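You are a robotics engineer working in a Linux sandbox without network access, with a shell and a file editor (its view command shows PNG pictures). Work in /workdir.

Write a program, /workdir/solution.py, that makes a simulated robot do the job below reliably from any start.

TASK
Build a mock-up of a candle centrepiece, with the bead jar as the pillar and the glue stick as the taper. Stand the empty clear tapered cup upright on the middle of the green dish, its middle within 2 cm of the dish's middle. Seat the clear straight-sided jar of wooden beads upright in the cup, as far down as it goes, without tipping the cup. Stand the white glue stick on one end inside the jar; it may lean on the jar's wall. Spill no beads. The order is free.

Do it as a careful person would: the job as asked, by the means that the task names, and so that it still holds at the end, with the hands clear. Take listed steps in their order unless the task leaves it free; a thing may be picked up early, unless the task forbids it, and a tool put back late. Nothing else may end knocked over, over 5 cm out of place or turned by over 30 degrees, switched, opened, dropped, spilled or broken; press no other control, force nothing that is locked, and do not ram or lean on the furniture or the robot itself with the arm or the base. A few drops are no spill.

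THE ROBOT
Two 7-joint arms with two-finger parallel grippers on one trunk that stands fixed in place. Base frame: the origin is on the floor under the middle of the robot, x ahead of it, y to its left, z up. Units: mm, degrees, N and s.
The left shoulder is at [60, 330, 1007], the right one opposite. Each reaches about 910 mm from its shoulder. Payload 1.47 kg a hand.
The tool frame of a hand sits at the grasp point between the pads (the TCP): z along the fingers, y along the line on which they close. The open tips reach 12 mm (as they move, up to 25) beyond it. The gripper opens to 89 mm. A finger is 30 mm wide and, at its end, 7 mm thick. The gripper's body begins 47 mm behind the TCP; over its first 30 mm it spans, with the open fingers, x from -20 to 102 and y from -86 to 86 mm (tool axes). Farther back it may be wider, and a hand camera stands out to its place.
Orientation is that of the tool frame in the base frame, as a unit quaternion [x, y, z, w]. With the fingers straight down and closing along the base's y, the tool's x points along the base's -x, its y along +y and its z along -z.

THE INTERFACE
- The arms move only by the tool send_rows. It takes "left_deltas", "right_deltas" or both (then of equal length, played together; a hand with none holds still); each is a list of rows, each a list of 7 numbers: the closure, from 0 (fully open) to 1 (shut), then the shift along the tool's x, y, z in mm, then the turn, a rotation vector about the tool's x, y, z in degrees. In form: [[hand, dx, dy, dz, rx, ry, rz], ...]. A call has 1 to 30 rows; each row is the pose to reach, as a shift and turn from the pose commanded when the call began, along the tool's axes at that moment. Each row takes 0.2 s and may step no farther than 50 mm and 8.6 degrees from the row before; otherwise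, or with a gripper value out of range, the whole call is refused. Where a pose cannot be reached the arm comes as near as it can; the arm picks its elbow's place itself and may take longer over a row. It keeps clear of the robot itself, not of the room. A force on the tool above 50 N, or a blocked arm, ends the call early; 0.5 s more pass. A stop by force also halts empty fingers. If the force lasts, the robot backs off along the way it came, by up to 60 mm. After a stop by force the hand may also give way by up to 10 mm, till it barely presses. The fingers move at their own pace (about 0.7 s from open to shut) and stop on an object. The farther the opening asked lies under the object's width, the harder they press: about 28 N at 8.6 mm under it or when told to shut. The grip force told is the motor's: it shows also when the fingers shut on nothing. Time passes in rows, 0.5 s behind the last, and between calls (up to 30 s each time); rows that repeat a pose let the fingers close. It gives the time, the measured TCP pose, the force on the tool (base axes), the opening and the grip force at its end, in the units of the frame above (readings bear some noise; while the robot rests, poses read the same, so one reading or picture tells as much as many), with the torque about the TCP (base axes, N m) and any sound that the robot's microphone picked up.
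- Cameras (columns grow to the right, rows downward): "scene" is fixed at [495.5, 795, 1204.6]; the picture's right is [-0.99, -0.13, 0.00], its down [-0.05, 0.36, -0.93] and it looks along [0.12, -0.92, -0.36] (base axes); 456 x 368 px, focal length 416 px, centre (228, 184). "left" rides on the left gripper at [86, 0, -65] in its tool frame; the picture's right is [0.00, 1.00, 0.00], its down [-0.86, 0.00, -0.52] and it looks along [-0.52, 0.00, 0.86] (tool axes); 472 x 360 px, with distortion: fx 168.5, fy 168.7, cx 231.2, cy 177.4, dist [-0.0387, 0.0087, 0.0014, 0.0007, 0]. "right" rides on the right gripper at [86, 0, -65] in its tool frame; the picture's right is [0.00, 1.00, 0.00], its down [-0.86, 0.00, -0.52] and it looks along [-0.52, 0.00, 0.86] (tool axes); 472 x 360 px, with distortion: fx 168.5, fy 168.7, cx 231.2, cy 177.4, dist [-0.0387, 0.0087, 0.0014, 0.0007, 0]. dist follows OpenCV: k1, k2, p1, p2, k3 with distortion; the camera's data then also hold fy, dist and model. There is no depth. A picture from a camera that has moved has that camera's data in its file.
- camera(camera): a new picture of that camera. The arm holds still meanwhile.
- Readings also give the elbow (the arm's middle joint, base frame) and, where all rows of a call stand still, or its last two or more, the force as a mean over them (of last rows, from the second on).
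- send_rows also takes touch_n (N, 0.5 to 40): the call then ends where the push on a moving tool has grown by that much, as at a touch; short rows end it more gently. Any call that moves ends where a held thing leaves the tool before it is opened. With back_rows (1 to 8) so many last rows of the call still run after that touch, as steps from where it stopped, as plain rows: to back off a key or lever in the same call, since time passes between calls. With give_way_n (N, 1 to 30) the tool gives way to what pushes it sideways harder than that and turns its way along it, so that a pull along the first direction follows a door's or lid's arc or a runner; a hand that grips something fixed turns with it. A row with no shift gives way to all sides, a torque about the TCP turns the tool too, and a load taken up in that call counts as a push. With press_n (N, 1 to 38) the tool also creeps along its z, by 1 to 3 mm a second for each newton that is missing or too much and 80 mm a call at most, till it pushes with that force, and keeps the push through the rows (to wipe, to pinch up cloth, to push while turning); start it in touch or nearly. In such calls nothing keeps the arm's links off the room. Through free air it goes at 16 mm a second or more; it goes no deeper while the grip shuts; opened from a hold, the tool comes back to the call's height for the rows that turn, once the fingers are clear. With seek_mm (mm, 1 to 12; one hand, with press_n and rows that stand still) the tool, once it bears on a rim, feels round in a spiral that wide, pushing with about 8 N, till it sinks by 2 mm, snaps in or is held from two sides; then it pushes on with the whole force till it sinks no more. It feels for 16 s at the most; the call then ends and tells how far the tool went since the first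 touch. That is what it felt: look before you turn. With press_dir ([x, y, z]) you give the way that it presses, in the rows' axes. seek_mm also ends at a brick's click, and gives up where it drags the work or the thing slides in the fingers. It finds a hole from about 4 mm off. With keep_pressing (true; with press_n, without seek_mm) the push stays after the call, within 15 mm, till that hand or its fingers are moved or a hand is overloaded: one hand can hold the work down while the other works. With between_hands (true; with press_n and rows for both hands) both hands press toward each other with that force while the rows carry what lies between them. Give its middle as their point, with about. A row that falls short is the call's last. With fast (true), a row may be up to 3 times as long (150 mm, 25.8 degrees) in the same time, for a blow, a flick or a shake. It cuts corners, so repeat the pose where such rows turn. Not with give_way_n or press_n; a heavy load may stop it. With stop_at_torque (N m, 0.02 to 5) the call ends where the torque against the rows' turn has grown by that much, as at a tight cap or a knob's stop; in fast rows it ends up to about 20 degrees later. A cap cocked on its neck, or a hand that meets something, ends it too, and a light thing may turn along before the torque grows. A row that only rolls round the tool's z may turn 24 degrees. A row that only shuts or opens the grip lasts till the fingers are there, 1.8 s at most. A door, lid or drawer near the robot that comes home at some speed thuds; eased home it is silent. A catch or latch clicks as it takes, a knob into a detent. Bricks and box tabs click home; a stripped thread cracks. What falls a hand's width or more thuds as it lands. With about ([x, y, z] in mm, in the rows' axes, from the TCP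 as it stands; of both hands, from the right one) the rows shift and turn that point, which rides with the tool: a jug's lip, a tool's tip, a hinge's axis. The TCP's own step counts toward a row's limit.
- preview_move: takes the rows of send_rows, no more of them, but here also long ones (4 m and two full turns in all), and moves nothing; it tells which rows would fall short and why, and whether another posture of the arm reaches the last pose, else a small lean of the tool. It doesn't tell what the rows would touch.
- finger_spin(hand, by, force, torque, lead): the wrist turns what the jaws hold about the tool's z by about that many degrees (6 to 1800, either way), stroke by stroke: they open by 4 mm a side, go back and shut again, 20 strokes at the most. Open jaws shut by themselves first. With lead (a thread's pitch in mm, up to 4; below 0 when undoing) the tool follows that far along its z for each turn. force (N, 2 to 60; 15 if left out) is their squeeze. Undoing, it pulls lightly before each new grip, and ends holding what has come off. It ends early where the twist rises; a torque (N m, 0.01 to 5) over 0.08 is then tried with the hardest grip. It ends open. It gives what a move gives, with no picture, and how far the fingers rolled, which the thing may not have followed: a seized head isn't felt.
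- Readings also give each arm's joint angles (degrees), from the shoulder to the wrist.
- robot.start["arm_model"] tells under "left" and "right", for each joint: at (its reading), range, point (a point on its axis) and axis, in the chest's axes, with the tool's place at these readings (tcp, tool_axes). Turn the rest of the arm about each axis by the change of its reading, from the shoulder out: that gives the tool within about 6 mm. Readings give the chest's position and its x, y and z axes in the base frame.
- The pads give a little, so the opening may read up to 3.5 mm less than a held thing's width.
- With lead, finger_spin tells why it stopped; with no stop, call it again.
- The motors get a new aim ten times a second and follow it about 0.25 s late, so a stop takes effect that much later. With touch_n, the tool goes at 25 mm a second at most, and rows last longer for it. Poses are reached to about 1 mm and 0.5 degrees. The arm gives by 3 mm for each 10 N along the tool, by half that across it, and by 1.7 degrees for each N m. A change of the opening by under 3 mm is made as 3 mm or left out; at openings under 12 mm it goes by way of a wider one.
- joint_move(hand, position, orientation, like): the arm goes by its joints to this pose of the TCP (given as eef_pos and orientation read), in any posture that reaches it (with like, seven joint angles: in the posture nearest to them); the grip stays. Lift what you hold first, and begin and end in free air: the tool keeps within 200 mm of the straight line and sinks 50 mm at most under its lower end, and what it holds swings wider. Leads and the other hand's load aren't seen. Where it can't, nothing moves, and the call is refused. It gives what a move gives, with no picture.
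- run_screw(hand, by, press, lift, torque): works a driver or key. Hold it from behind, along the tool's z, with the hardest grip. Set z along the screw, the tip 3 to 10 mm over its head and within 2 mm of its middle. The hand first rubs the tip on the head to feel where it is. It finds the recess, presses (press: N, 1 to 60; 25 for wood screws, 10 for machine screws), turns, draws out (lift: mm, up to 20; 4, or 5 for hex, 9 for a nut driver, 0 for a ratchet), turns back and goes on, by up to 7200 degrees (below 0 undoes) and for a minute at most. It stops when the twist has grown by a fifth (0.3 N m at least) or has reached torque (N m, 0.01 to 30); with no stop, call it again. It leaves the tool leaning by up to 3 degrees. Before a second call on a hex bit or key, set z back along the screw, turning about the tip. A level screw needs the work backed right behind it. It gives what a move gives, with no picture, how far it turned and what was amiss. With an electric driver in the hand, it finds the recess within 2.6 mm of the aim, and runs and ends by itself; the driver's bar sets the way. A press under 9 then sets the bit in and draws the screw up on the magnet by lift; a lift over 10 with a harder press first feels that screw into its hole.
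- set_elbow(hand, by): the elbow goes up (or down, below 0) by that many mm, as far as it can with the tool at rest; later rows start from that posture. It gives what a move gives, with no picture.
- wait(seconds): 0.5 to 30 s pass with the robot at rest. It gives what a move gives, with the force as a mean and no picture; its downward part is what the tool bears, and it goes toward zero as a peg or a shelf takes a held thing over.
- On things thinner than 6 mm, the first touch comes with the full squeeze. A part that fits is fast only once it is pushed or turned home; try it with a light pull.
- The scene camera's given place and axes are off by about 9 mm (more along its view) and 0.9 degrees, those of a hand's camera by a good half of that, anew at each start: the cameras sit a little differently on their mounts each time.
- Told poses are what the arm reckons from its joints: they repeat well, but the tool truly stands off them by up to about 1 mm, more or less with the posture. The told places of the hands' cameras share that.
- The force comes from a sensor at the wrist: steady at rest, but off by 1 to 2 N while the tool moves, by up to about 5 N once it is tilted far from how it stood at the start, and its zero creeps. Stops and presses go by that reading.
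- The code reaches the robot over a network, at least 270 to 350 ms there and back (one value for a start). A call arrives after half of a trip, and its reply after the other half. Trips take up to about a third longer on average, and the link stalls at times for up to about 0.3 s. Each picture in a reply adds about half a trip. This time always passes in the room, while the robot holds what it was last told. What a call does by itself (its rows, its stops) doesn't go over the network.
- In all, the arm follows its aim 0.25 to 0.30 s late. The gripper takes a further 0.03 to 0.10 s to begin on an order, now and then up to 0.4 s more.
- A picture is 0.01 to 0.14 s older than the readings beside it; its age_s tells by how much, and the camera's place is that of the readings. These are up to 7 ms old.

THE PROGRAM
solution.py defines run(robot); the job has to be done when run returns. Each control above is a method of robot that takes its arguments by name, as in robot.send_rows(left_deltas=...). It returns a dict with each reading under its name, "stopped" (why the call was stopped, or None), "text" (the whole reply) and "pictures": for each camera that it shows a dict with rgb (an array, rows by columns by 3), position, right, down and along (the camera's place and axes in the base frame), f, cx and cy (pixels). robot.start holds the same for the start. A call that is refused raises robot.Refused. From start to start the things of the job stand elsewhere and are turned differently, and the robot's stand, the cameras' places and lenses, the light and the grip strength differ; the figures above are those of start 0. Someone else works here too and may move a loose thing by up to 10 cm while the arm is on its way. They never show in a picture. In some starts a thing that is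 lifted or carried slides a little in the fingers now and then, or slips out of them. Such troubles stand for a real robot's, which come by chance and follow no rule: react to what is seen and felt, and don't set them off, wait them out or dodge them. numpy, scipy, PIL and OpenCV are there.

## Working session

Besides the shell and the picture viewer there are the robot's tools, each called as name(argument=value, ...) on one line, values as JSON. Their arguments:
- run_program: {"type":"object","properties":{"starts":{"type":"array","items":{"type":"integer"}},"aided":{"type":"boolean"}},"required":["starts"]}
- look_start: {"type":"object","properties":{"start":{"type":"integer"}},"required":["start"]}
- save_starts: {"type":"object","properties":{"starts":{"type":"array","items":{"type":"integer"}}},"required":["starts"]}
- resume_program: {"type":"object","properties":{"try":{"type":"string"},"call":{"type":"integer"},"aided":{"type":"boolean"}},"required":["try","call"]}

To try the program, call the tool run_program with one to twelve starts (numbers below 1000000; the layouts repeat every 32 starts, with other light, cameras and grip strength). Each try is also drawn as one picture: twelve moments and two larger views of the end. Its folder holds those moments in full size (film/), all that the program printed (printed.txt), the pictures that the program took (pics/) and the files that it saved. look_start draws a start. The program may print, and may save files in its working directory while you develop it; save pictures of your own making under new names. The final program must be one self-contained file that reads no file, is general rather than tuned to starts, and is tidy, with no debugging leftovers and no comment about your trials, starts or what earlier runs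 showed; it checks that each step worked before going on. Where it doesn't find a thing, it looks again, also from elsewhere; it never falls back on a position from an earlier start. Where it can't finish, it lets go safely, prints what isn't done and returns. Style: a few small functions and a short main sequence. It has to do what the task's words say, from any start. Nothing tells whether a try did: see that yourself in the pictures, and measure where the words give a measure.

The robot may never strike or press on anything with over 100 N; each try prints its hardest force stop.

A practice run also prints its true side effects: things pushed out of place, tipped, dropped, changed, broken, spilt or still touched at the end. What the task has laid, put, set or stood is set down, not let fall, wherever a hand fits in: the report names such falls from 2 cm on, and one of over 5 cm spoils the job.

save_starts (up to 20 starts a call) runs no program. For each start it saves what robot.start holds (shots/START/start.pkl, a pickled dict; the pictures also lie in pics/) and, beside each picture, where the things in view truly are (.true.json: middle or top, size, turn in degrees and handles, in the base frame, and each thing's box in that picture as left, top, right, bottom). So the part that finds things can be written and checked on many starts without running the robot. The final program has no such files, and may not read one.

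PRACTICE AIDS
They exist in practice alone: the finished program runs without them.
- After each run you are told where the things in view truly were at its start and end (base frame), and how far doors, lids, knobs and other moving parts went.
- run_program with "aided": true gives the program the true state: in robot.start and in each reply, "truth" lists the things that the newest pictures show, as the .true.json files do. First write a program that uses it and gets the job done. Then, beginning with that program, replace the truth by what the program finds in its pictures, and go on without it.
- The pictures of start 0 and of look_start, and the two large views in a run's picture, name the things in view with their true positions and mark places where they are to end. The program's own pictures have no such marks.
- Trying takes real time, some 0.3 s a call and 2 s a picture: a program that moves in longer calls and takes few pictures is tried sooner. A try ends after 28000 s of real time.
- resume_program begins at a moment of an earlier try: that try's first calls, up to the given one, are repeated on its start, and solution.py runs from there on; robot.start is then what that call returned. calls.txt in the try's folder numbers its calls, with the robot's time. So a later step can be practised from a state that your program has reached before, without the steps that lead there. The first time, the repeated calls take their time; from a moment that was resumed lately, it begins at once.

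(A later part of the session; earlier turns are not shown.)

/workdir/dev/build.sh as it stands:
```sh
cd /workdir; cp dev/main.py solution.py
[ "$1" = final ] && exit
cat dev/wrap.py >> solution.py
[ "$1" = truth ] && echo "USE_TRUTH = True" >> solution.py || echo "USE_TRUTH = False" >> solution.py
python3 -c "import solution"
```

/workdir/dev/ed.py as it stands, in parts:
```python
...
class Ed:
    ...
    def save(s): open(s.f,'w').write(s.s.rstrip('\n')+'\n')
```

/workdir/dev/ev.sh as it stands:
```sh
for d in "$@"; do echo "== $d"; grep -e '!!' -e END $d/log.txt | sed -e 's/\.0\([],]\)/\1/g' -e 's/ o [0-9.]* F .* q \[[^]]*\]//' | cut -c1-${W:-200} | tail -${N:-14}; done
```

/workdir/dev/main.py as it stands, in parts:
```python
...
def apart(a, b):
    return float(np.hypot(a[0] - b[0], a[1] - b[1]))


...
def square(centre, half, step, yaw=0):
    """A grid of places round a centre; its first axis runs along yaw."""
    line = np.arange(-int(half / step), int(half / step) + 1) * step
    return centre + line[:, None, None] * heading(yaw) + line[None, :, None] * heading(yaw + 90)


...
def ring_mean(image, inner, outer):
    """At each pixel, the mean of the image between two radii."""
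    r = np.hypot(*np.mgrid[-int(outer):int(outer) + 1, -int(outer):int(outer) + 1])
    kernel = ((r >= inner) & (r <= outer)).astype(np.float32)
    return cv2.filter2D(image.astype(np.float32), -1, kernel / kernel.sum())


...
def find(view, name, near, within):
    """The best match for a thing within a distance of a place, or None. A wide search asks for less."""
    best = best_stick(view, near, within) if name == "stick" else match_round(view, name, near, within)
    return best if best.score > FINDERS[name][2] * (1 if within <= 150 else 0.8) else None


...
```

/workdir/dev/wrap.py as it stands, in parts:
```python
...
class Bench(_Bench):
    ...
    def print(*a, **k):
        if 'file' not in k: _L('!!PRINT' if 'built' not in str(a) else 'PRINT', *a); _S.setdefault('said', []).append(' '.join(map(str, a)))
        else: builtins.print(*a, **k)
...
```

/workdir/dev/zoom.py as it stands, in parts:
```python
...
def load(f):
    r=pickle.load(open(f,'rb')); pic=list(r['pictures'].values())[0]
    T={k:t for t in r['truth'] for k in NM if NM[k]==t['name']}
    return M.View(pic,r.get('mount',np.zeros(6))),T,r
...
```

```bash
cd /workdir && cat > dev/inj.py <<'E'
import sys,glob,numpy as np,cv2
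sys.path.insert(0,'/workdir/dev'); import main as M; from zoom import load,tile
D=[]
for f in sorted(f for p in sys.argv[1:] for f in glob.glob(p+'/*inspect*.pkl')):
    v,T,r=load(f)
    if 'jar' not in T or T['jar']['centre'][2]<830 or M.apart(T['jar']['centre'],r['arm'][0])>70: continue
    j=M.find(v,'jar in cup',np.array(T['dish']['centre'][:2]),30).place
    grid=M.square(j,40,1.); D.append((bool('stick' in T and T['stick']['centre'][2]>830),v.top(grid,884.),np.linalg.norm(grid-j,axis=2)))
for ptp,dark,rad,R in [(.3,-1.3,4,29),(.25,-1.1,4,29),(.2,-1.1,4,29),(.25,-1.1,5,29),(.25,-1.1,4,26),(.3,-1.0,5,27),(.25,-.9,4,29),(.2,-.9,4,32)]:
    o={True:[],False:[]}
    for t,top,d in D:
        plain=(np.ptp(top,axis=2)<ptp)&(top[...,1]-top[...,0]<.05)&(top.mean(2)>dark)
        o[t].append(round(float(M.ring_mean(plain&(d<R),0,rad).max()),2))
    print(ptp,dark,rad,R,len(o[True]),sorted(o[True])[:3],len(o[False]),sorted(o[False])[-3:])
E
python3 dev/inj.py 'runs/00[78]_*'
```

```text
0.3 -1.3 4 29 8 [1.0, 1.0, 1.0] 23 [0.8, 0.86, 0.86]
0.25 -1.1 4 29 8 [1.0, 1.0, 1.0] 23 [0.47, 0.63, 0.65]
0.2 -1.1 4 29 8 [1.0, 1.0, 1.0] 23 [0.18, 0.47, 0.55]
0.25 -1.1 5 29 8 [0.99, 1.0, 1.0] 23 [0.36, 0.46, 0.48]
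0.25 -1.1 4 26 8 [1.0, 1.0, 1.0] 23 [0.22, 0.24, 0.27]
0.3 -1.0 5 27 8 [0.99, 1.0, 1.0] 23 [0.38, 0.41, 0.41]
0.25 -0.9 4 29 8 [1.0, 1.0, 1.0] 23 [0.47, 0.63, 0.65]
0.2 -0.9 4 32 8 [1.0, 1.0, 1.0] 23 [0.61, 0.9, 0.94]
```

```bash
cd /workdir && python3 - <<'E'
import sys; sys.path.insert(0,'/workdir/dev'); from ed import Ed
e=Ed()
e.rep('(np.ptp(top, axis=2) < 0.3) & (top[..., 1] - top[..., 0] < 0.05) & (top.mean(2) > -1.3)','(np.ptp(top, axis=2) < 0.25) & (top[..., 1] - top[..., 0] < 0.05) & (top.mean(2) > -1.1)')
e.rep('< 29), 0, 4).max() > 0.9','< 26), 0, 4).max() > 0.75')
e.save()
E
bash dev/build.sh dev
```

```text
(no output)
```

run_program(starts=[4,29,2,9,10,11,12,13], aided=true)

```text
start 4: the program ran to its end; ended at 192 s after 85 calls; force stops 0; side effects: none; picture: runs/009_start4/film.png
truly, at the start (base frame, mm): rinsing cup middle [678.0, 81.0, 805.0], turned 17.0 degrees; green dish middle [637.0, 241.0, 773.0], turned 77.0 degrees; bead jar middle [800.0, -354.0, 803.0], turned -158.0 degrees; glue stick middle [630.0, -200.0, 765.0], turned 0.0 degrees
truly, at the end (base frame, mm): rinsing cup middle [638.0, 244.0, 809.0], turned 30.0 degrees; green dish middle [637.0, 241.0, 773.0], turned 77.0 degrees; bead jar middle [637.0, 242.0, 843.0], turned -109.0 degrees; glue stick middle [629.0, 225.0, 860.0], turned 46.0 degrees
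The centrepiece is built.

start 29: the program ran to its end; ended at 298 s after 132 calls; force stops 0; side effects: none; picture: runs/009_start29/film.png
truly, at the start (base frame, mm): rinsing cup middle [764.0, -159.0, 805.0], turned 81.0 degrees; green dish middle [748.0, 317.0, 773.0], turned 46.0 degrees; bead jar middle [685.0, -13.0, 803.0], turned -79.0 degrees; glue stick middle [680.0, -200.0, 765.0], turned 0.0 degrees
truly, at the end (base frame, mm): rinsing cup middle [750.0, 318.0, 809.0], turned 118.0 degrees; green dish middle [748.0, 317.0, 773.0], turned 46.0 degrees; bead jar middle [748.0, 318.0, 843.0], turned -52.0 degrees; glue stick middle [739.0, 318.0, 856.0], turned 24.0 degrees
The centrepiece is built.

start 2: the program ran to its end; ended at 205 s after 90 calls; force stops 0; side effects: none; picture: runs/009_start2/film.png
truly, at the start (base frame, mm): rinsing cup middle [655.0, 2.0, 805.0], turned 141.0 degrees; green dish middle [686.0, 205.0, 773.0], turned -90.0 degrees; bead jar middle [721.0, -144.0, 803.0], turned 126.0 degrees; glue stick middle [630.0, -200.0, 765.0], turned 0.0 degrees
truly, at the end (base frame, mm): rinsing cup middle [689.0, 206.0, 809.0], turned 158.0 degrees; green dish middle [686.0, 205.0, 773.0], turned -90.0 degrees; bead jar middle [689.0, 206.0, 843.0], turned 150.0 degrees; glue stick middle [681.0, 200.0, 858.0], turned 10.0 degrees
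The centrepiece is built.

start 9: the program ran to its end; ended at 250 s after 107 calls; force stops 0; side effects: none; picture: runs/009_start9/film.png
truly, at the start (base frame, mm): rinsing cup middle [715.0, -22.0, 805.0], turned -91.0 degrees; green dish middle [696.0, 166.0, 773.0], turned -169.0 degrees; bead jar middle [754.0, -345.0, 803.0], turned 108.0 degrees; glue stick middle [580.0, -200.0, 765.0], turned 0.0 degrees
truly, at the end (base frame, mm): rinsing cup middle [699.0, 171.0, 809.0], turned -78.0 degrees; green dish middle [696.0, 166.0, 773.0], turned -169.0 degrees; bead jar middle [699.0, 171.0, 843.0], turned 144.0 degrees; glue stick middle [689.0, 172.0, 857.0], turned -15.0 degrees
The centrepiece is built.

start 10: the program ran to its end; ended at 194 s after 86 calls; force stops 0; side effects: none; picture: runs/009_start10/film.png
truly, at the start (base frame, mm): rinsing cup middle [770.0, -71.0, 805.0], turned -10.0 degrees; green dish middle [723.0, 161.0, 773.0], turned 98.0 degrees; bead jar middle [817.0, -282.0, 803.0], turned -22.0 degrees; glue stick middle [680.0, -250.0, 765.0], turned 0.0 degrees
truly, at the end (base frame, mm): rinsing cup middle [726.0, 162.0, 809.0], turned 5.0 degrees; green dish middle [723.0, 161.0, 773.0], turned 98.0 degrees; bead jar middle [726.0, 162.0, 843.0], turned 11.0 degrees; glue stick middle [710.0, 163.0, 860.0], turned 27.0 degrees
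The centrepiece is built.

start 11: the program ran to its end; ended at 825 s after 413 calls; force stops 0; side effects: none; picture: runs/009_start11/film.png
truly, at the start (base frame, mm): rinsing cup middle [565.0, -35.0, 805.0], turned -171.0 degrees; green dish middle [580.0, 394.0, 773.0], turned -167.0 degrees; bead jar middle [701.0, -82.0, 803.0], turned 132.0 degrees; glue stick middle [580.0, -200.0, 765.0], turned 0.0 degrees
truly, at the end (base frame, mm): rinsing cup middle [581.0, 396.0, 809.0], turned -138.0 degrees; green dish middle [580.0, 394.0, 773.0], turned -167.0 degrees; bead jar middle [593.0, 181.0, 803.0], turned 139.0 degrees; glue stick middle [580.0, -200.0, 765.0], turned 0.0 degrees
Not in place: jar, stick

start 12: the program ran to its end; ended at 147 s after 71 calls; force stops 0; side effects: none; picture: runs/009_start12/film.png
truly, at the start (base frame, mm): rinsing cup middle [723.0, 107.0, 805.0], turned 2.0 degrees; green dish middle [681.0, 287.0, 773.0], turned -108.0 degrees; bead jar middle [805.0, -127.0, 803.0], turned 79.0 degrees; glue stick middle [630.0, -150.0, 765.0], turned 0.0 degrees
truly, at the end (base frame, mm): rinsing cup middle [723.0, 107.0, 805.0], turned 2.0 degrees; green dish middle [681.0, 287.0, 773.0], turned -108.0 degrees; bead jar middle [805.0, -127.0, 803.0], turned 79.0 degrees; glue stick middle [630.0, -150.0, 765.0], turned 0.0 degrees
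truly, parts that move: glue gun switch slides from 0 (shut) to 10 (open) mm: 0 at the start, 0 to 0 on the way, 0 at the end; glue gun trigger slides from 0 (shut) to 14 (open) mm: -0 at the start, -0 to -0 on the way, -0 at the end
Not in place: cup, jar, stick

start 13: the program ran to its end; ended at 257 s after 109 calls; force stops 0; side effects: none; picture: runs/009_start13/film.png
truly, at the start (base frame, mm): rinsing cup middle [715.0, -17.0, 805.0], turned -174.0 degrees; green dish middle [739.0, 279.0, 773.0], turned -123.0 degrees; bead jar middle [723.0, -185.0, 803.0], turned -174.0 degrees; glue stick middle [630.0, -200.0, 765.0], turned 0.0 degrees
truly, at the end (base frame, mm): rinsing cup middle [741.0, 280.0, 809.0], turned -150.0 degrees; green dish middle [739.0, 279.0, 773.0], turned -123.0 degrees; bead jar middle [741.0, 280.0, 843.0], turned -139.0 degrees; glue stick middle [758.0, 51.0, 766.0], turned -2.0 degrees
Not in place: stick
```

```bash
cd /workdir && W=170 N=9 bash dev/ev.sh runs/009_* | grep -v END; grep -h -e droop -e inhand runs/009_*/log.txt | cut -c1-90; grep -e 'find cup' -e pic runs/009_start12/log.txt | head -24 | cut -c1-130
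```

```text
== runs/009_start10
 165.7 #74 r move/stand_stick/bring_stick [755.9   1.9 904.6]  rel [-46.1  -2.3  19.8] tilt 135 !!SLID stick [-1.5 -1.9 -0.6]
== runs/009_start11
 747.2 #371 l move/set_down/put_back [634.1 111.8 847.8] stopped in row 7 (left hand): the force on the tool changed by as much rel [-31.7   0.   31.6] tilt 1 !!SLID jar 
 775.3 #388 l move/carry/jar_into_cup [521.8 262.6 892.9]  rel [-32.4   0.4  32.6] tilt 3 !!SLID jar [-3.3 -0.1  2.2]
 777.1     find cup on dish w25: None !!MISSED
 777.1 !!PRINT Trying again: the cup has moved.
 780.8 #391 l move/carry/put_back [635.2 112.5 963.6]  rel [-35.2   0.   33.6] tilt 4 !!SLID jar [-2.8 -0.4  1. ]
 813.9 #409 l move/carry/jar_into_cup [550.4 225.1 893. ] stopped in row 8 (left hand): the held thing left the tool; the comman rel [-27.9  34.1  99.6] tilt 0 !!SLID jar
 813.9 !!PRINT Trying again: the jar slipped out of the fingers.
 824.5 !!PRINT Not in place: jar, stick
== runs/009_start12
  74.3     find cup w140: None !!MISSED
 103.2     find cup w140: None !!MISSED
 109.6     find cup w140: None !!MISSED
 129.1     find cup w140: None !!MISSED
 141.7 !!PRINT Stopping: the cup was not found.
 146.7 !!PRINT Not in place: cup, jar, stick
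== runs/009_start13
 223.4 !!MOVED stick [669, 3, 765] -> [714, 53, 766] tilt 90 yaw -180.0 -2.0 move/pick_stick/bring_stick
 228.4 !!PRINT Trying again: the fingers did not shut on the stick.
 230.3 !!MOVED stick [714, 53, 766] -> [755, 51, 766] tilt 90 yaw -2.0 -2.0 jaws/put_back
 249.1 !!PRINT Stopping: the stick lies out of reach.
 257.0 !!PRINT Not in place: stick
== runs/009_start2
  77.7 !!MOVED cup [655, 2, 805] -> [677, 76, 805] tilt 0 yaw 141.0 147.0 move/look_over/pick_round
  77.7 !!MOVED cup [677, 76, 805] -> [680, 84, 805] tilt 0 yaw 147.0 147.0 look_over/pick_round/bring_round
 180.7     droop -10.0 true -1.5 len 43.5 !!WRONG
== runs/009_start29
 209.3 #97 r move/lay_stick/bring_stick [678.8 -99.8 839.4]  rel [-38.7   1.1  53.5] tilt 131 !!SLID stick [ 5.1  0.5 10.5]
 214.6 #98 r move/lay_stick/bring_stick [679.6 -45.6 839.8]  rel [-42.6   2.3  47.8] tilt 123 !!SLID stick [-3.9  1.2 -5.7]
 217.5 #99 r move/lay_stick/bring_stick [680.6 -45.9 787.9]  rel [-49.8   0.5  23. ] tilt 90 !!SLID stick [ -7.2  -1.9 -24.8]
 276.9     droop -10.0 true 1.0 len 46.5 !!WRONG
== runs/009_start4
 121.4 #53 r move/carry/jar_into_cup [671.5 100.4 893.3]  rel [-32.4   0.5  34.5] tilt 3 !!SLID jar [-3.2  0.3  4. ]
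== runs/009_start9
 123.0     find cup on dish w25: ([698, 172.3], 0, 0.56) err [1.  4.3] !!WRONG
 132.1 !!MOVED cup [697, 168, 809] -> [699, 171, 809] tilt 0 yaw -77.0 -78.0 move/set_down/jar_into_cup
 158.8 !!PRINT Trying again: the stick slipped out of the fingers.
 227.1     droop -10.0 true -0.1 len 44.5 !!WRONG
 125.7     inhand [ 2.   2.  -0.4] true out 0.9 sunk -0.2 tilt 1 
 170.8     droop 0.0 true -1.2 len 41.3 
 124.0     inhand [ 1.  -2.   0.9] true out 1.2 sunk 0.1 tilt 0 
 126.2     inhand [ 2.   4.  -1.7] true out 2.0 sunk -2.1 tilt 0 
 180.7     droop -10.0 true -1.5 len 43.5 !!WRONG
 158.2     inhand [3.  4.  1.7] true out 1.6 sunk 2.5 tilt 2 
 276.9     droop -10.0 true 1.0 len 46.5 !!WRONG
 126.4     inhand [2.  8.  2.1] true out 0.6 sunk 4.9 tilt 3 
 170.4     droop 30.0 true 27.6 len 45.0 
 126.4     inhand [ 0.   2.  -1.3] true out 0.2 sunk 0.2 tilt 1 
 227.1     droop -10.0 true -0.1 len 44.5 !!WRONG
  29.5 #9 pic 01_l_get_ready
  32.2 #11 pic 02_l_get_ready.survey
  32.2     find cup w280: ([724.9, 106.6], 0, 0.49) err [ 1.9 -0.4]
  37.3 #13 pic 03_l_get_ready.survey
  37.3     find cup w280: None missed
  49.3 #18 pic 04_r_get_ready
  52.0 #20 pic 05_r_get_ready.survey
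  52.0     find cup w280: None
  57.1 #22 pic 06_r_get_ready.survey
  57.1     find cup w280: ([723.7, 106.9], 0, 0.48) err [ 0.7 -0.1]
  62.9 #24 pic 07_r_inspect.locate
  74.3 #28 pic 08_l_bring_round.locate
  74.3     find cup w140: None !!MISSED
  76.3 #30 pic 09_l_bring_round.locate.survey
  76.3     find cup w280: None missed
  78.5 #32 pic 10_l_bring_round.locate.survey
  78.5     find cup w280: None missed
  81.4 #34 pic 11_l_bring_round.locate.survey
  81.4     find cup w280: None missed
  90.0 #38 pic 12_r_bring_round.locate.survey
  90.0     find cup w280: None missed
  92.2 #40 pic 13_r_bring_round.locate.survey
  92.2     find cup w280: None missed
  99.9 #44 pic 14_l_bring_round.locate.survey
```

```bash
cd /workdir && wc -l dev/main.py && sed -n 1,420p dev/main.py
```

```text
813 dev/main.py
"""Candle centrepiece: the cup on the green dish, the bead jar in the cup, the glue stick in the jar.

Things are found in top views made from the hand cameras' pictures. The program
looks at the dish, does the next missing step and looks again. What no hand can
take all the way is passed on by way of a free spot on the table.
Units: mm, degrees, N; base frame.
"""
from collections import namedtuple
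from contextlib import suppress

import cv2
import numpy as np
from scipy.ndimage import map_coordinates, median_filter
from scipy.optimize import least_squares
from scipy.spatial.transform import Rotation

UP = np.array([0.0, 0.0, 1.0])
TABLE = 760.0
SHOULDER = {"left": np.array([60.0, 330.0]), "right": np.array([60.0, -330.0])}
OPEN = 88.8
SLANT = 45                  # lean of the hand from straight down, for looking and for round things
REACH, REACH_DOWN = 850, 705    # from the shoulder, with the hand slanted and straight down
CLEAR = TABLE + 200         # the empty hand passes over everything at this height

Round = namedtuple("Round", "radius height grasp_height width")
ROUND = {"dish": Round(63.6, 25, None, None), "cup": Round(42.0, 90, 75, 82.5), "jar": Round(34.1, 85, 85, 67.0)}
IN_DISH, IN_CUP = TABLE + 4, TABLE + 39     # heights of the feet of the cup and the jar when in place
STICK_LENGTH, STICK_WIDTH = 100, 11
STICK_TO_TCP = 46           # from the held stick's middle, along it
STICK_GRIP = np.array([-4.0, 0.0, 21.0])    # where the pads pinch it, in the tool's axes
FINGER_HALF = 15


class Setback(Exception):
    """A step went wrong and can be tried again."""


class Stuck(Exception):
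    """The job cannot be finished."""


def apart(a, b):
    return float(np.hypot(a[0] - b[0], a[1] - b[1]))


def heading(degrees):
    return np.array([np.cos(np.radians(degrees)), np.sin(np.radians(degrees))])


def wrap(degrees):
    return (degrees + 180) % 360 - 180


def at(xy, z):
    return np.array([xy[0], xy[1], z], float)


# ---------------------------------------------------------------- seeing

class View:
    """A hand camera's picture; mount is the camera's shift and turn from its told place."""

    def __init__(self, picture, mount):
        self.picture = picture
        self.rgb = picture["rgb"].astype(np.float32)
        colours = np.log(cv2.blur(self.rgb[:240], (5, 5)).reshape(-1, 3) + 10)
        usable = colours[colours.max(1) < np.log(255)]
        self.table_colour = np.median(usable[usable.mean(1) >= np.median(usable.mean(1))], axis=0)
        self.remount(mount)

    def remount(self, mount):
        told = np.array([self.picture[k] for k in ("right", "down", "along")]).T
        self.place = self.picture["position"] + told @ mount[:3]
        self.axes = told @ Rotation.from_rotvec(mount[3:], degrees=True).as_matrix()
        return self

    def pixels(self, points):
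        lens = self.picture
        q = (points - self.place) @ self.axes
        x, y = (np.clip(q[..., i] / np.maximum(q[..., 2], 1), -2, 2) for i in (0, 1))
        k1, k2, p1, p2 = lens["dist"][:4]
        r = x * x + y * y
        gain = 1 + k1 * r + k2 * r * r
        u = lens["f"] * (x * gain + 2 * p1 * x * y + p2 * (r + 2 * x * x)) + lens["cx"]
        v = lens["fy"] * (y * gain + 2 * p2 * x * y + p1 * (r + 2 * y * y)) + lens["cy"]
        return np.stack([u, v], -1)

    def colours(self, points):
        """Log colours, against the table's, seen at a 2-D array of points; black outside the picture."""
        uv = self.pixels(points).astype(np.float32)
        return np.log(np.maximum(cv2.remap(self.rgb, uv, None, cv2.INTER_CUBIC), 0) + 10) - self.table_colour

    def top(self, grid, z):
        """The picture as seen from straight above, for what lies at height z."""
        return self.colours(np.dstack([grid, np.full(grid.shape[:2], z)]))


def square(centre, half, step, yaw=0):
    """A grid of places round a centre; its first axis runs along yaw."""
    line = np.arange(-int(half / step), int(half / step) + 1) * step
    return centre + line[:, None, None] * heading(yaw) + line[None, :, None] * heading(yaw + 90)


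def blur(image, sigma):
    return cv2.GaussianBlur(image, (0, 0), sigma)


def ring_mean(image, inner, outer):
    """At each pixel, the mean of the image between two radii."""
    r = np.hypot(*np.mgrid[-int(outer):int(outer) + 1, -int(outer):int(outer) + 1])
    kernel = ((r >= inner) & (r <= outer)).astype(np.float32)
    return cv2.filter2D(image.astype(np.float32), -1, kernel / kernel.sum())


def rim_score(shade, radius, step, enough, hidden=None):
    """At each pixel, the share of a circle along which an edge runs, best with the lighter side outward."""
    shown = np.ones(shade.shape) if hidden is None else 1.0 - cv2.dilate(hidden.astype(np.uint8), np.ones((5, 5)))
    dx, dy = np.gradient(blur(shade, 1.0), step)
    gain = shown / np.maximum(np.hypot(dx, dy), enough)
    dx, dy = dx * gain, dy * gain
    n = int(radius / step) + 3
    x, y = np.mgrid[-n:n + 1, -n:n + 1]
    band, angle = np.exp(-(np.hypot(x, y) - radius / step) ** 2), np.arctan2(y, x)
    terms = [(dx, np.cos(angle)), (dy, np.sin(angle)),
             (dx * dx - dy * dy, np.cos(2 * angle)), (2 * dx * dy, np.sin(2 * angle))]
    found = sum(cv2.filter2D(image, -1, band * wave) for image, wave in terms) / 2
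    return found / np.maximum(cv2.filter2D(shown, -1, band), 0.75 * band.sum())


def dish_score(view, grid, step, foot):
    top = view.top(grid, foot + ROUND["dish"].height)
    green = top[..., 1] - np.maximum(top[..., 0], top[..., 2])
    rim = rim_score(-green, ROUND["dish"].radius, step, 0.015)
    return rim * np.minimum(ring_mean(green > 0.07, 0, 60 / step) / 0.3, 1)


def cup_score(view, grid, step, foot):
    """The cup is a faint blue-grey disc; the outline of a dish is not its rim."""
    top = view.top(grid, foot + ROUND["cup"].height)
    tint = blur(top[..., 1] - top[..., 0], 1.0)
    coloured = tint > 0.11
    outline = cv2.morphologyEx(coloured.astype(np.uint8), cv2.MORPH_GRADIENT, np.ones((3, 3))) > 0
    rim = rim_score(top[..., :2].mean(2), ROUND["cup"].radius, step, 0.008, outline | (top.mean(2) < -1.1))
    if foot > TABLE:
        return rim
    return rim * (0.6 + 0.4 * ring_mean(np.where(coloured, -1, np.clip(tint / 0.015, -1, 1)), 0, 38 / step))


def bead_score(view, grid, step, foot):
    """The beads are a brown, speckled disc with little brown round it."""
    top = view.top(grid, foot + 15)
    brown = np.clip((top[..., 0] - top[..., 2] - 0.15) / 0.15, 0, 1)
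    grey = top.mean(2)
    speckle = np.minimum(np.abs(blur(grey, 1 / step) - blur(grey, 4 / step)) / 0.04, 1)
    speckled = np.minimum(ring_mean(speckle, 0, 20 / step) / 0.6, 1)
    return ring_mean(brown, 0, 27 / step) * speckled - ring_mean(brown, 55 / step, 65 / step) / 2


def jar_score(view, grid, step, foot):
    grey = view.top(grid, foot + ROUND["jar"].height).mean(2)
    rim = rim_score(grey, ROUND["jar"].radius, step, 0.008, grey < -1.1)
    return 0.6 * bead_score(view, grid, step, foot) + 0.4 * rim


def nest_score(view, grid, step, foot):
    """From straight above, the jar in the cup is a disc of beads and their mirror images, on green."""
    top = view.top(grid, foot + ROUND["jar"].height)
    brown = np.clip((top[..., 0] - top[..., 1]) / 0.05, 0, 1)
    return ring_mean(brown, 0, 32 / step) - ring_mean(brown, 33 / step, 40 / step)


Sighting = namedtuple("Sighting", "place yaw score")
FINDERS = {     # score, height of the foot, least score
    "dish": (dish_score, TABLE, 0.5), "cup": (cup_score, TABLE, 0.55), "jar": (jar_score, TABLE, 0.72),
    "cup on dish": (cup_score, IN_DISH, 0.4), "jar in cup": (nest_score, IN_CUP, 0.45), "stick": (None, TABLE, 0.62)}


def match_round(view, name, near, within):
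    rate, foot, _ = FINDERS[name]
    step = 1.0 if within <= 150 else 2.0
    grid = square(near, within + 70, step)
    score = rate(view, grid, step, foot)
    away = np.linalg.norm(grid - near, axis=2)
    i, j = np.unravel_index(np.where(away <= within, score - 0.1 * away / max(within, 12), -1).argmax(), score.shape)
    around = score[i - 1:i + 2, j - 1:j + 2]
    weight = np.maximum(around - around.mean(), 1e-9)[..., None]
    return Sighting((grid[i - 1:i + 2, j - 1:j + 2] * weight).sum((0, 1)) / weight.sum(), 0, score[i, j])


def bare_table(top, step):
    """Where a top view shows nothing but the white table."""
    top = blur(top, 2 / step)
    return (top.mean(2) > -0.6) & (np.ptp(top, axis=2) < 0.13)


def match_stick(view, near, within, yaw, step):
    """The stick is a light strip between two faint but sharp edges, with bare table on either side."""
    grid = square(near, within + 75, step, yaw)
    top = view.top(grid, TABLE + STICK_WIDTH / 2)
    grey = cv2.GaussianBlur(top.mean(2), (0, 0), 0.7, sigmaY=2 / step)
    slope = np.gradient(grey, step, axis=1)
    slope -= median_filter(slope, (1, int(12 / step) * 2 + 1))
    grain = blur(np.minimum(np.abs(slope), 0.01), 20 / step)
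    edge = np.clip(slope / (0.001 + 2 * grain), -1, 1)
    edge *= cv2.erode(bare_table(top, step).astype(np.uint8), np.ones((3, 5)))
    along = np.abs(np.arange(-int(64 / step), int(64 / step) + 1) * step)
    kernel = np.where(along <= STICK_LENGTH / 2, 1.0, -1.0)[:, None] * step / STICK_LENGTH
    line = cv2.filter2D(edge, -1, kernel)
    sides, beyond = [round(half / step) for half in (3.2, 5.2)], round(11 / step)
    rise, fall = (np.max([sign * np.roll(line, sign * side, 1) for side in sides], axis=0) for sign in (1, -1))
    uneven = sum(np.abs(np.roll(grey, beyond, axis) - np.roll(grey, -beyond, axis)) for axis in (0, 1))
    uneven = cv2.blur(np.minimum(uneven, 0.4), (3, int(70 / step)))
    score = blur((rise + fall) / 4 + np.minimum(rise, fall) / 2 - 3 * np.maximum(uneven - 0.09, 0), 0.7)
    score[np.linalg.norm(grid - near, axis=2) > within] = -1
    best = np.unravel_index(score.argmax(), score.shape)
    return Sighting(grid[best], yaw, score[best])


def best_stick(view, near, within):
    best = max((match_stick(view, near, within, yaw, 2.0) for yaw in range(0, 180, 5)), key=lambda s: s.score)
    return max((match_stick(view, best.place, 12, best.yaw + d, 1.0) for d in range(-4, 5)), key=lambda s: s.score)


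def find(view, name, near, within):
    """The best match for a thing within a distance of a place, or None. A wide search asks for less."""
    best = best_stick(view, near, within) if name == "stick" else match_round(view, name, near, within)
    return best if best.score > FINDERS[name][2] * (1 if within <= 150 else 0.8) else None


def bead_pattern(view, xy, foot, yaw, half):
    top = np.exp(view.top(square(xy, half, 1.0, yaw), foot + 18))
    return blur(np.maximum(top[..., 0] - top[..., 1:].max(2), 0).astype(np.float32), 1.0)


def rim_ahead(view, hand, sunk):
    """How far the middle of the held jar's rim is ahead of the TCP, from the rim's far side."""
    yaw, shifts = hand.bearing(hand.place), np.arange(-12, 12.1, 0.5)
    arc = hand.place[:2] + ROUND["jar"].radius * heading(yaw + np.arange(-45, 46, 3)).T
    grey = view.top(arc + shifts[:, None, None] * heading(yaw), hand.place[2] - sunk).mean(2)
    edge = np.tanh(np.gradient(blur(grey, 1.0), axis=0) / 0.03).mean(1)
    return shifts[edge.argmax()]


def bead_template(view, hand):
    """How the beads lie in the jar that has just been gripped."""
    middle = hand.place[:2] + rim_ahead(view, hand, 0) * hand.outward(hand.place)
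    return bead_pattern(view, middle, TABLE, hand.bearing(hand.place), 24)


def jar_in_hand(view, hand, beads):
    """How far the held jar's foot is ahead of the TCP, how far it has sunk, and how it leans outward."""
    def match(sunk):
        foot = hand.place[2] - sunk - ROUND["jar"].grasp_height
        seen = bead_pattern(view, hand.place[:2], foot, hand.bearing(hand.place), len(beads) // 2 + 12)
        return cv2.matchTemplate(seen, beads, cv2.TM_CCOEFF_NORMED)[:, 9:-9].max(1)

    sunk = max(range(-2, 21, 2), key=lambda sunk: match(sunk).max())
    if match(sunk).max() < 0.4:
        return rim_ahead(view, hand, 0), 0, 0
    ahead = match(sunk).argmax() - 12
    return ahead, sunk, np.degrees(np.arctan2(ahead - rim_ahead(view, hand, sunk), ROUND["jar"].height - 18))


def stick_droop(view, hand, about=0):
    """How far the held stick has swung toward the tool's z, from where its free end hides the dish."""
    angles = about + np.arange(-10, 36.0)
    ends = Rotation.from_euler("y", angles[:, None], degrees=True).apply([9 - STICK_LENGTH, 0, -STICK_WIDTH / 2])
    points = (STICK_GRIP + ends)[:, None] + np.linspace((0, -2, 0), (0, 2, 0), 3)
    colours = view.colours(hand.place + points @ hand.attitude.as_matrix().T).mean(1)
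    white = np.clip(np.minimum((0.14 - np.ptp(colours, axis=1)) / 0.05, (colours.mean(1) + 0.7) / 0.2), -1, 1)
    return angles[np.cumsum(white[::-1])[::-1].argmax()]


def stick_in_jar(view, jar):
    """Whether a colourless patch as wide as the stick lies within the jar's rim."""
    grid = square(jar, 40, 1.0)
    top = view.top(grid, IN_CUP + ROUND["jar"].height)
    plain = (np.ptp(top, axis=2) < 0.25) & (top[..., 1] - top[..., 0] < 0.05) & (top.mean(2) > -1.1)
    return ring_mean(plain & (np.linalg.norm(grid - jar, axis=2) < 26), 0, 4).max() > 0.75


def finger_edges(hand):
    """Points on the outlines of the open fingers, and beside each a point within the finger."""
    outline = [((16.1, 2.9, 9.3), (16.1, 6.7, 9.3), 5), ((11.7, 0.4, 10.2), (-12.2, 0.4, 10.2), 10),
               ((-14.2, 0.4, 8.2), (-14.4, 0.4, -16), 10), ((16.1, 7.2, 8.3), (16.3, 7.2, -0.7), 8)]
    for side in (1, -1):
        for first, last, count in outline:
            points = np.vstack([np.linspace(first, last, count), (5, 2, 0)])
            yield hand.place + hand.attitude.apply((points + (0, OPEN / 2, 0)) * (1, side, 1))


def fit_mount(view, hand):
    """How the camera truly sits on the hand, from where it sees the open fingers."""
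    points, outward = [], []
    for edge in finger_edges(hand):
        uv = view.pixels(edge)
        normal = (uv[-2] - uv[0])[::-1] * (1, -1)
        normal *= np.sign(normal @ (uv[0] - uv[-1])) / np.linalg.norm(normal)
        points += list(edge[:-1])
        outward += [normal] * (len(edge) - 1)
    points, outward = np.array(points), np.array(outward)

    def rise(image, uv, across):
        outside, inside = (map_coordinates(image, (uv + s * across * outward).T[::-1], order=1).T for s in (1, -1))
        return outside - inside

    grey = view.rgb.mean(2)
    shifts = np.mgrid[-16:17, -16:17, -26:27:2].reshape(3, -1).T
    uv = view.pixels(points - (shifts @ view.axes.T)[:, None])
    match = np.minimum(rise(blur(np.log(grey + 10), 1), uv, 1.5), 0.6).mean(1)
    if match.max() < 0.4:
        return None
    mount = np.r_[shifts[match.argmax()], 0.0, 0.0, 0.0]
    offsets = np.arange(-2.5, 2.6, 0.1)
    for _ in range(3):
        uv = view.remount(mount).pixels(points)
        steep = rise(grey, uv + offsets[:, None, None] * outward, 0.7)
        weight = np.maximum(steep - 0.7 * steep.max(0), 1e-9)
        seen = uv + (offsets @ weight / weight.sum(0))[:, None] * outward
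        mount = least_squares(
            lambda m: np.r_[((view.remount(m).pixels(points) - seen) * outward).sum(1), 1.5 * m[3:]],
            mount, loss="soft_l1", f_scale=0.5).x
    return mount


# ---------------------------------------------------------------- moving

class Hand:
    """One arm. The tool leans outward by tilt in the upright plane through the shoulder,
    and is rolled about its own axis; at roll 0 the camera is on top."""

    def __init__(self, robot, side):
        self.robot, self.side = robot, side
        self.sign = 1 if side == "left" else -1
        self.mount = np.zeros(6)
        self.asked, self.holding, self.lost = OPEN, None, None
        self.read(robot.start)
        self.place, self.attitude = self.measured
        model = robot.start["arm_model"][side]
        wrist = model["at"][6] * np.sign(np.dot(model["axis"][6], model["tool_axes"][2]))
        self.tilt, self.roll = 0.0, wrist
        self.take_measured()

    def read(self, reply):
        self.opening = reply[self.side + "_opening"]
        self.measured = np.array(reply[self.side + "_eef_pos"]), Rotation.from_quat(reply[self.side + "_orientation"])

    def take_measured(self):
        self.place, self.attitude = self.measured
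        self.tilt = np.degrees(np.arccos(np.clip(-self.attitude.apply(UP)[2], -1, 1)))
        off = self.aimed(self.place, self.tilt, self.roll).inv() * self.attitude
        self.roll += off.as_rotvec(degrees=True)[2]

    def bearing(self, xy):
        offset = xy[:2] - SHOULDER[self.side]
        return np.degrees(np.arctan2(offset[1], offset[0]))

    def outward(self, xy):
        return heading(self.bearing(xy))

    def stretch(self, *places):
        return max(apart(place, SHOULDER[self.side]) for place in places)

    def aimed(self, place, tilt, roll):
        return Rotation.from_euler("ZYZ", [self.bearing(place), 180 - tilt, 180 + roll], degrees=True)

    def send(self, rows, **options):
        closure = 1 - self.asked / OPEN
        reply = self.robot.send_rows(**{self.side + "_deltas": [[closure, *map(float, row)] for row in rows]}, **options)
        self.read(reply)
        if self.holding and ("left the tool" in (reply["stopped"] or "") or self.opening < self.asked + 2.5):
            self.lost, self.holding = self.holding, None
            self.take_measured()
            raise Setback(f"the {self.lost} slipped out of the fingers")
        return reply["stopped"]

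    def move(self, place, tilt=None, roll=None, touch=None):
        """Go there in a straight line. With touch, stop at that force and tell whether it was felt."""
        begin = np.r_[self.place, self.tilt, self.roll]
        end = np.r_[place, self.tilt if tilt is None else tilt, self.roll if roll is None else roll]
        length = np.linalg.norm(end[:3] - begin[:3])
        turn = np.abs(end[3:] - begin[3:]).sum() + abs(self.bearing(end) - self.bearing(begin))
        count = int(max(length / (18 if self.holding else 28), turn / 4.5)) + 1
        eased = (1 - np.cos(np.linspace(0, np.pi, count + 1)[1:])) / 2
        path = begin + eased[:, None] * (end - begin)
        for part in np.array_split(path, (count + 29) // 30):
            poses = [(p[:3], self.aimed(p[:3], *p[3:])) for p in part]
            back = self.attitude.inv()
            rows = [np.r_[back.apply(p - self.place), (back * a).as_rotvec(degrees=True)] for p, a in poses]
            stopped = self.send(rows, **({"touch_n": touch} if touch else {}))
            (self.place, self.attitude), (self.tilt, self.roll) = poses[-1], part[-1, 3:]
            missed = self.measured[0] - self.place
            twist = self.measured[1] * self.attitude.inv()
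            if stopped or np.linalg.norm(missed) > 6 or np.degrees(twist.magnitude()) > 3:
                self.take_measured()
                if touch and stopped:
                    return True
                raise Setback(f"the {self.side} arm did not get there ({stopped or 'out of reach'})")
            self.place = self.place + missed / 4
            self.attitude = Rotation.from_rotvec(twist.as_rotvec() / 4) * self.attitude
        return False

    def settle(self):
        self.read(self.robot.wait(seconds=0.5))
        self.take_measured()

    def lift_to(self, z):
        if self.place[2] < z - 3:
            self.move(at(self.place, z))

    def jaws(self, opening):
        self.asked, self.holding = opening, None
        self.send([np.zeros(6)])

    def grip(self, name, width):
        self.jaws(width - 9)
        if abs(self.opening - width) > 3:
            raise Setback(f"the fingers did not shut on the {name}")
        self.holding = name
```

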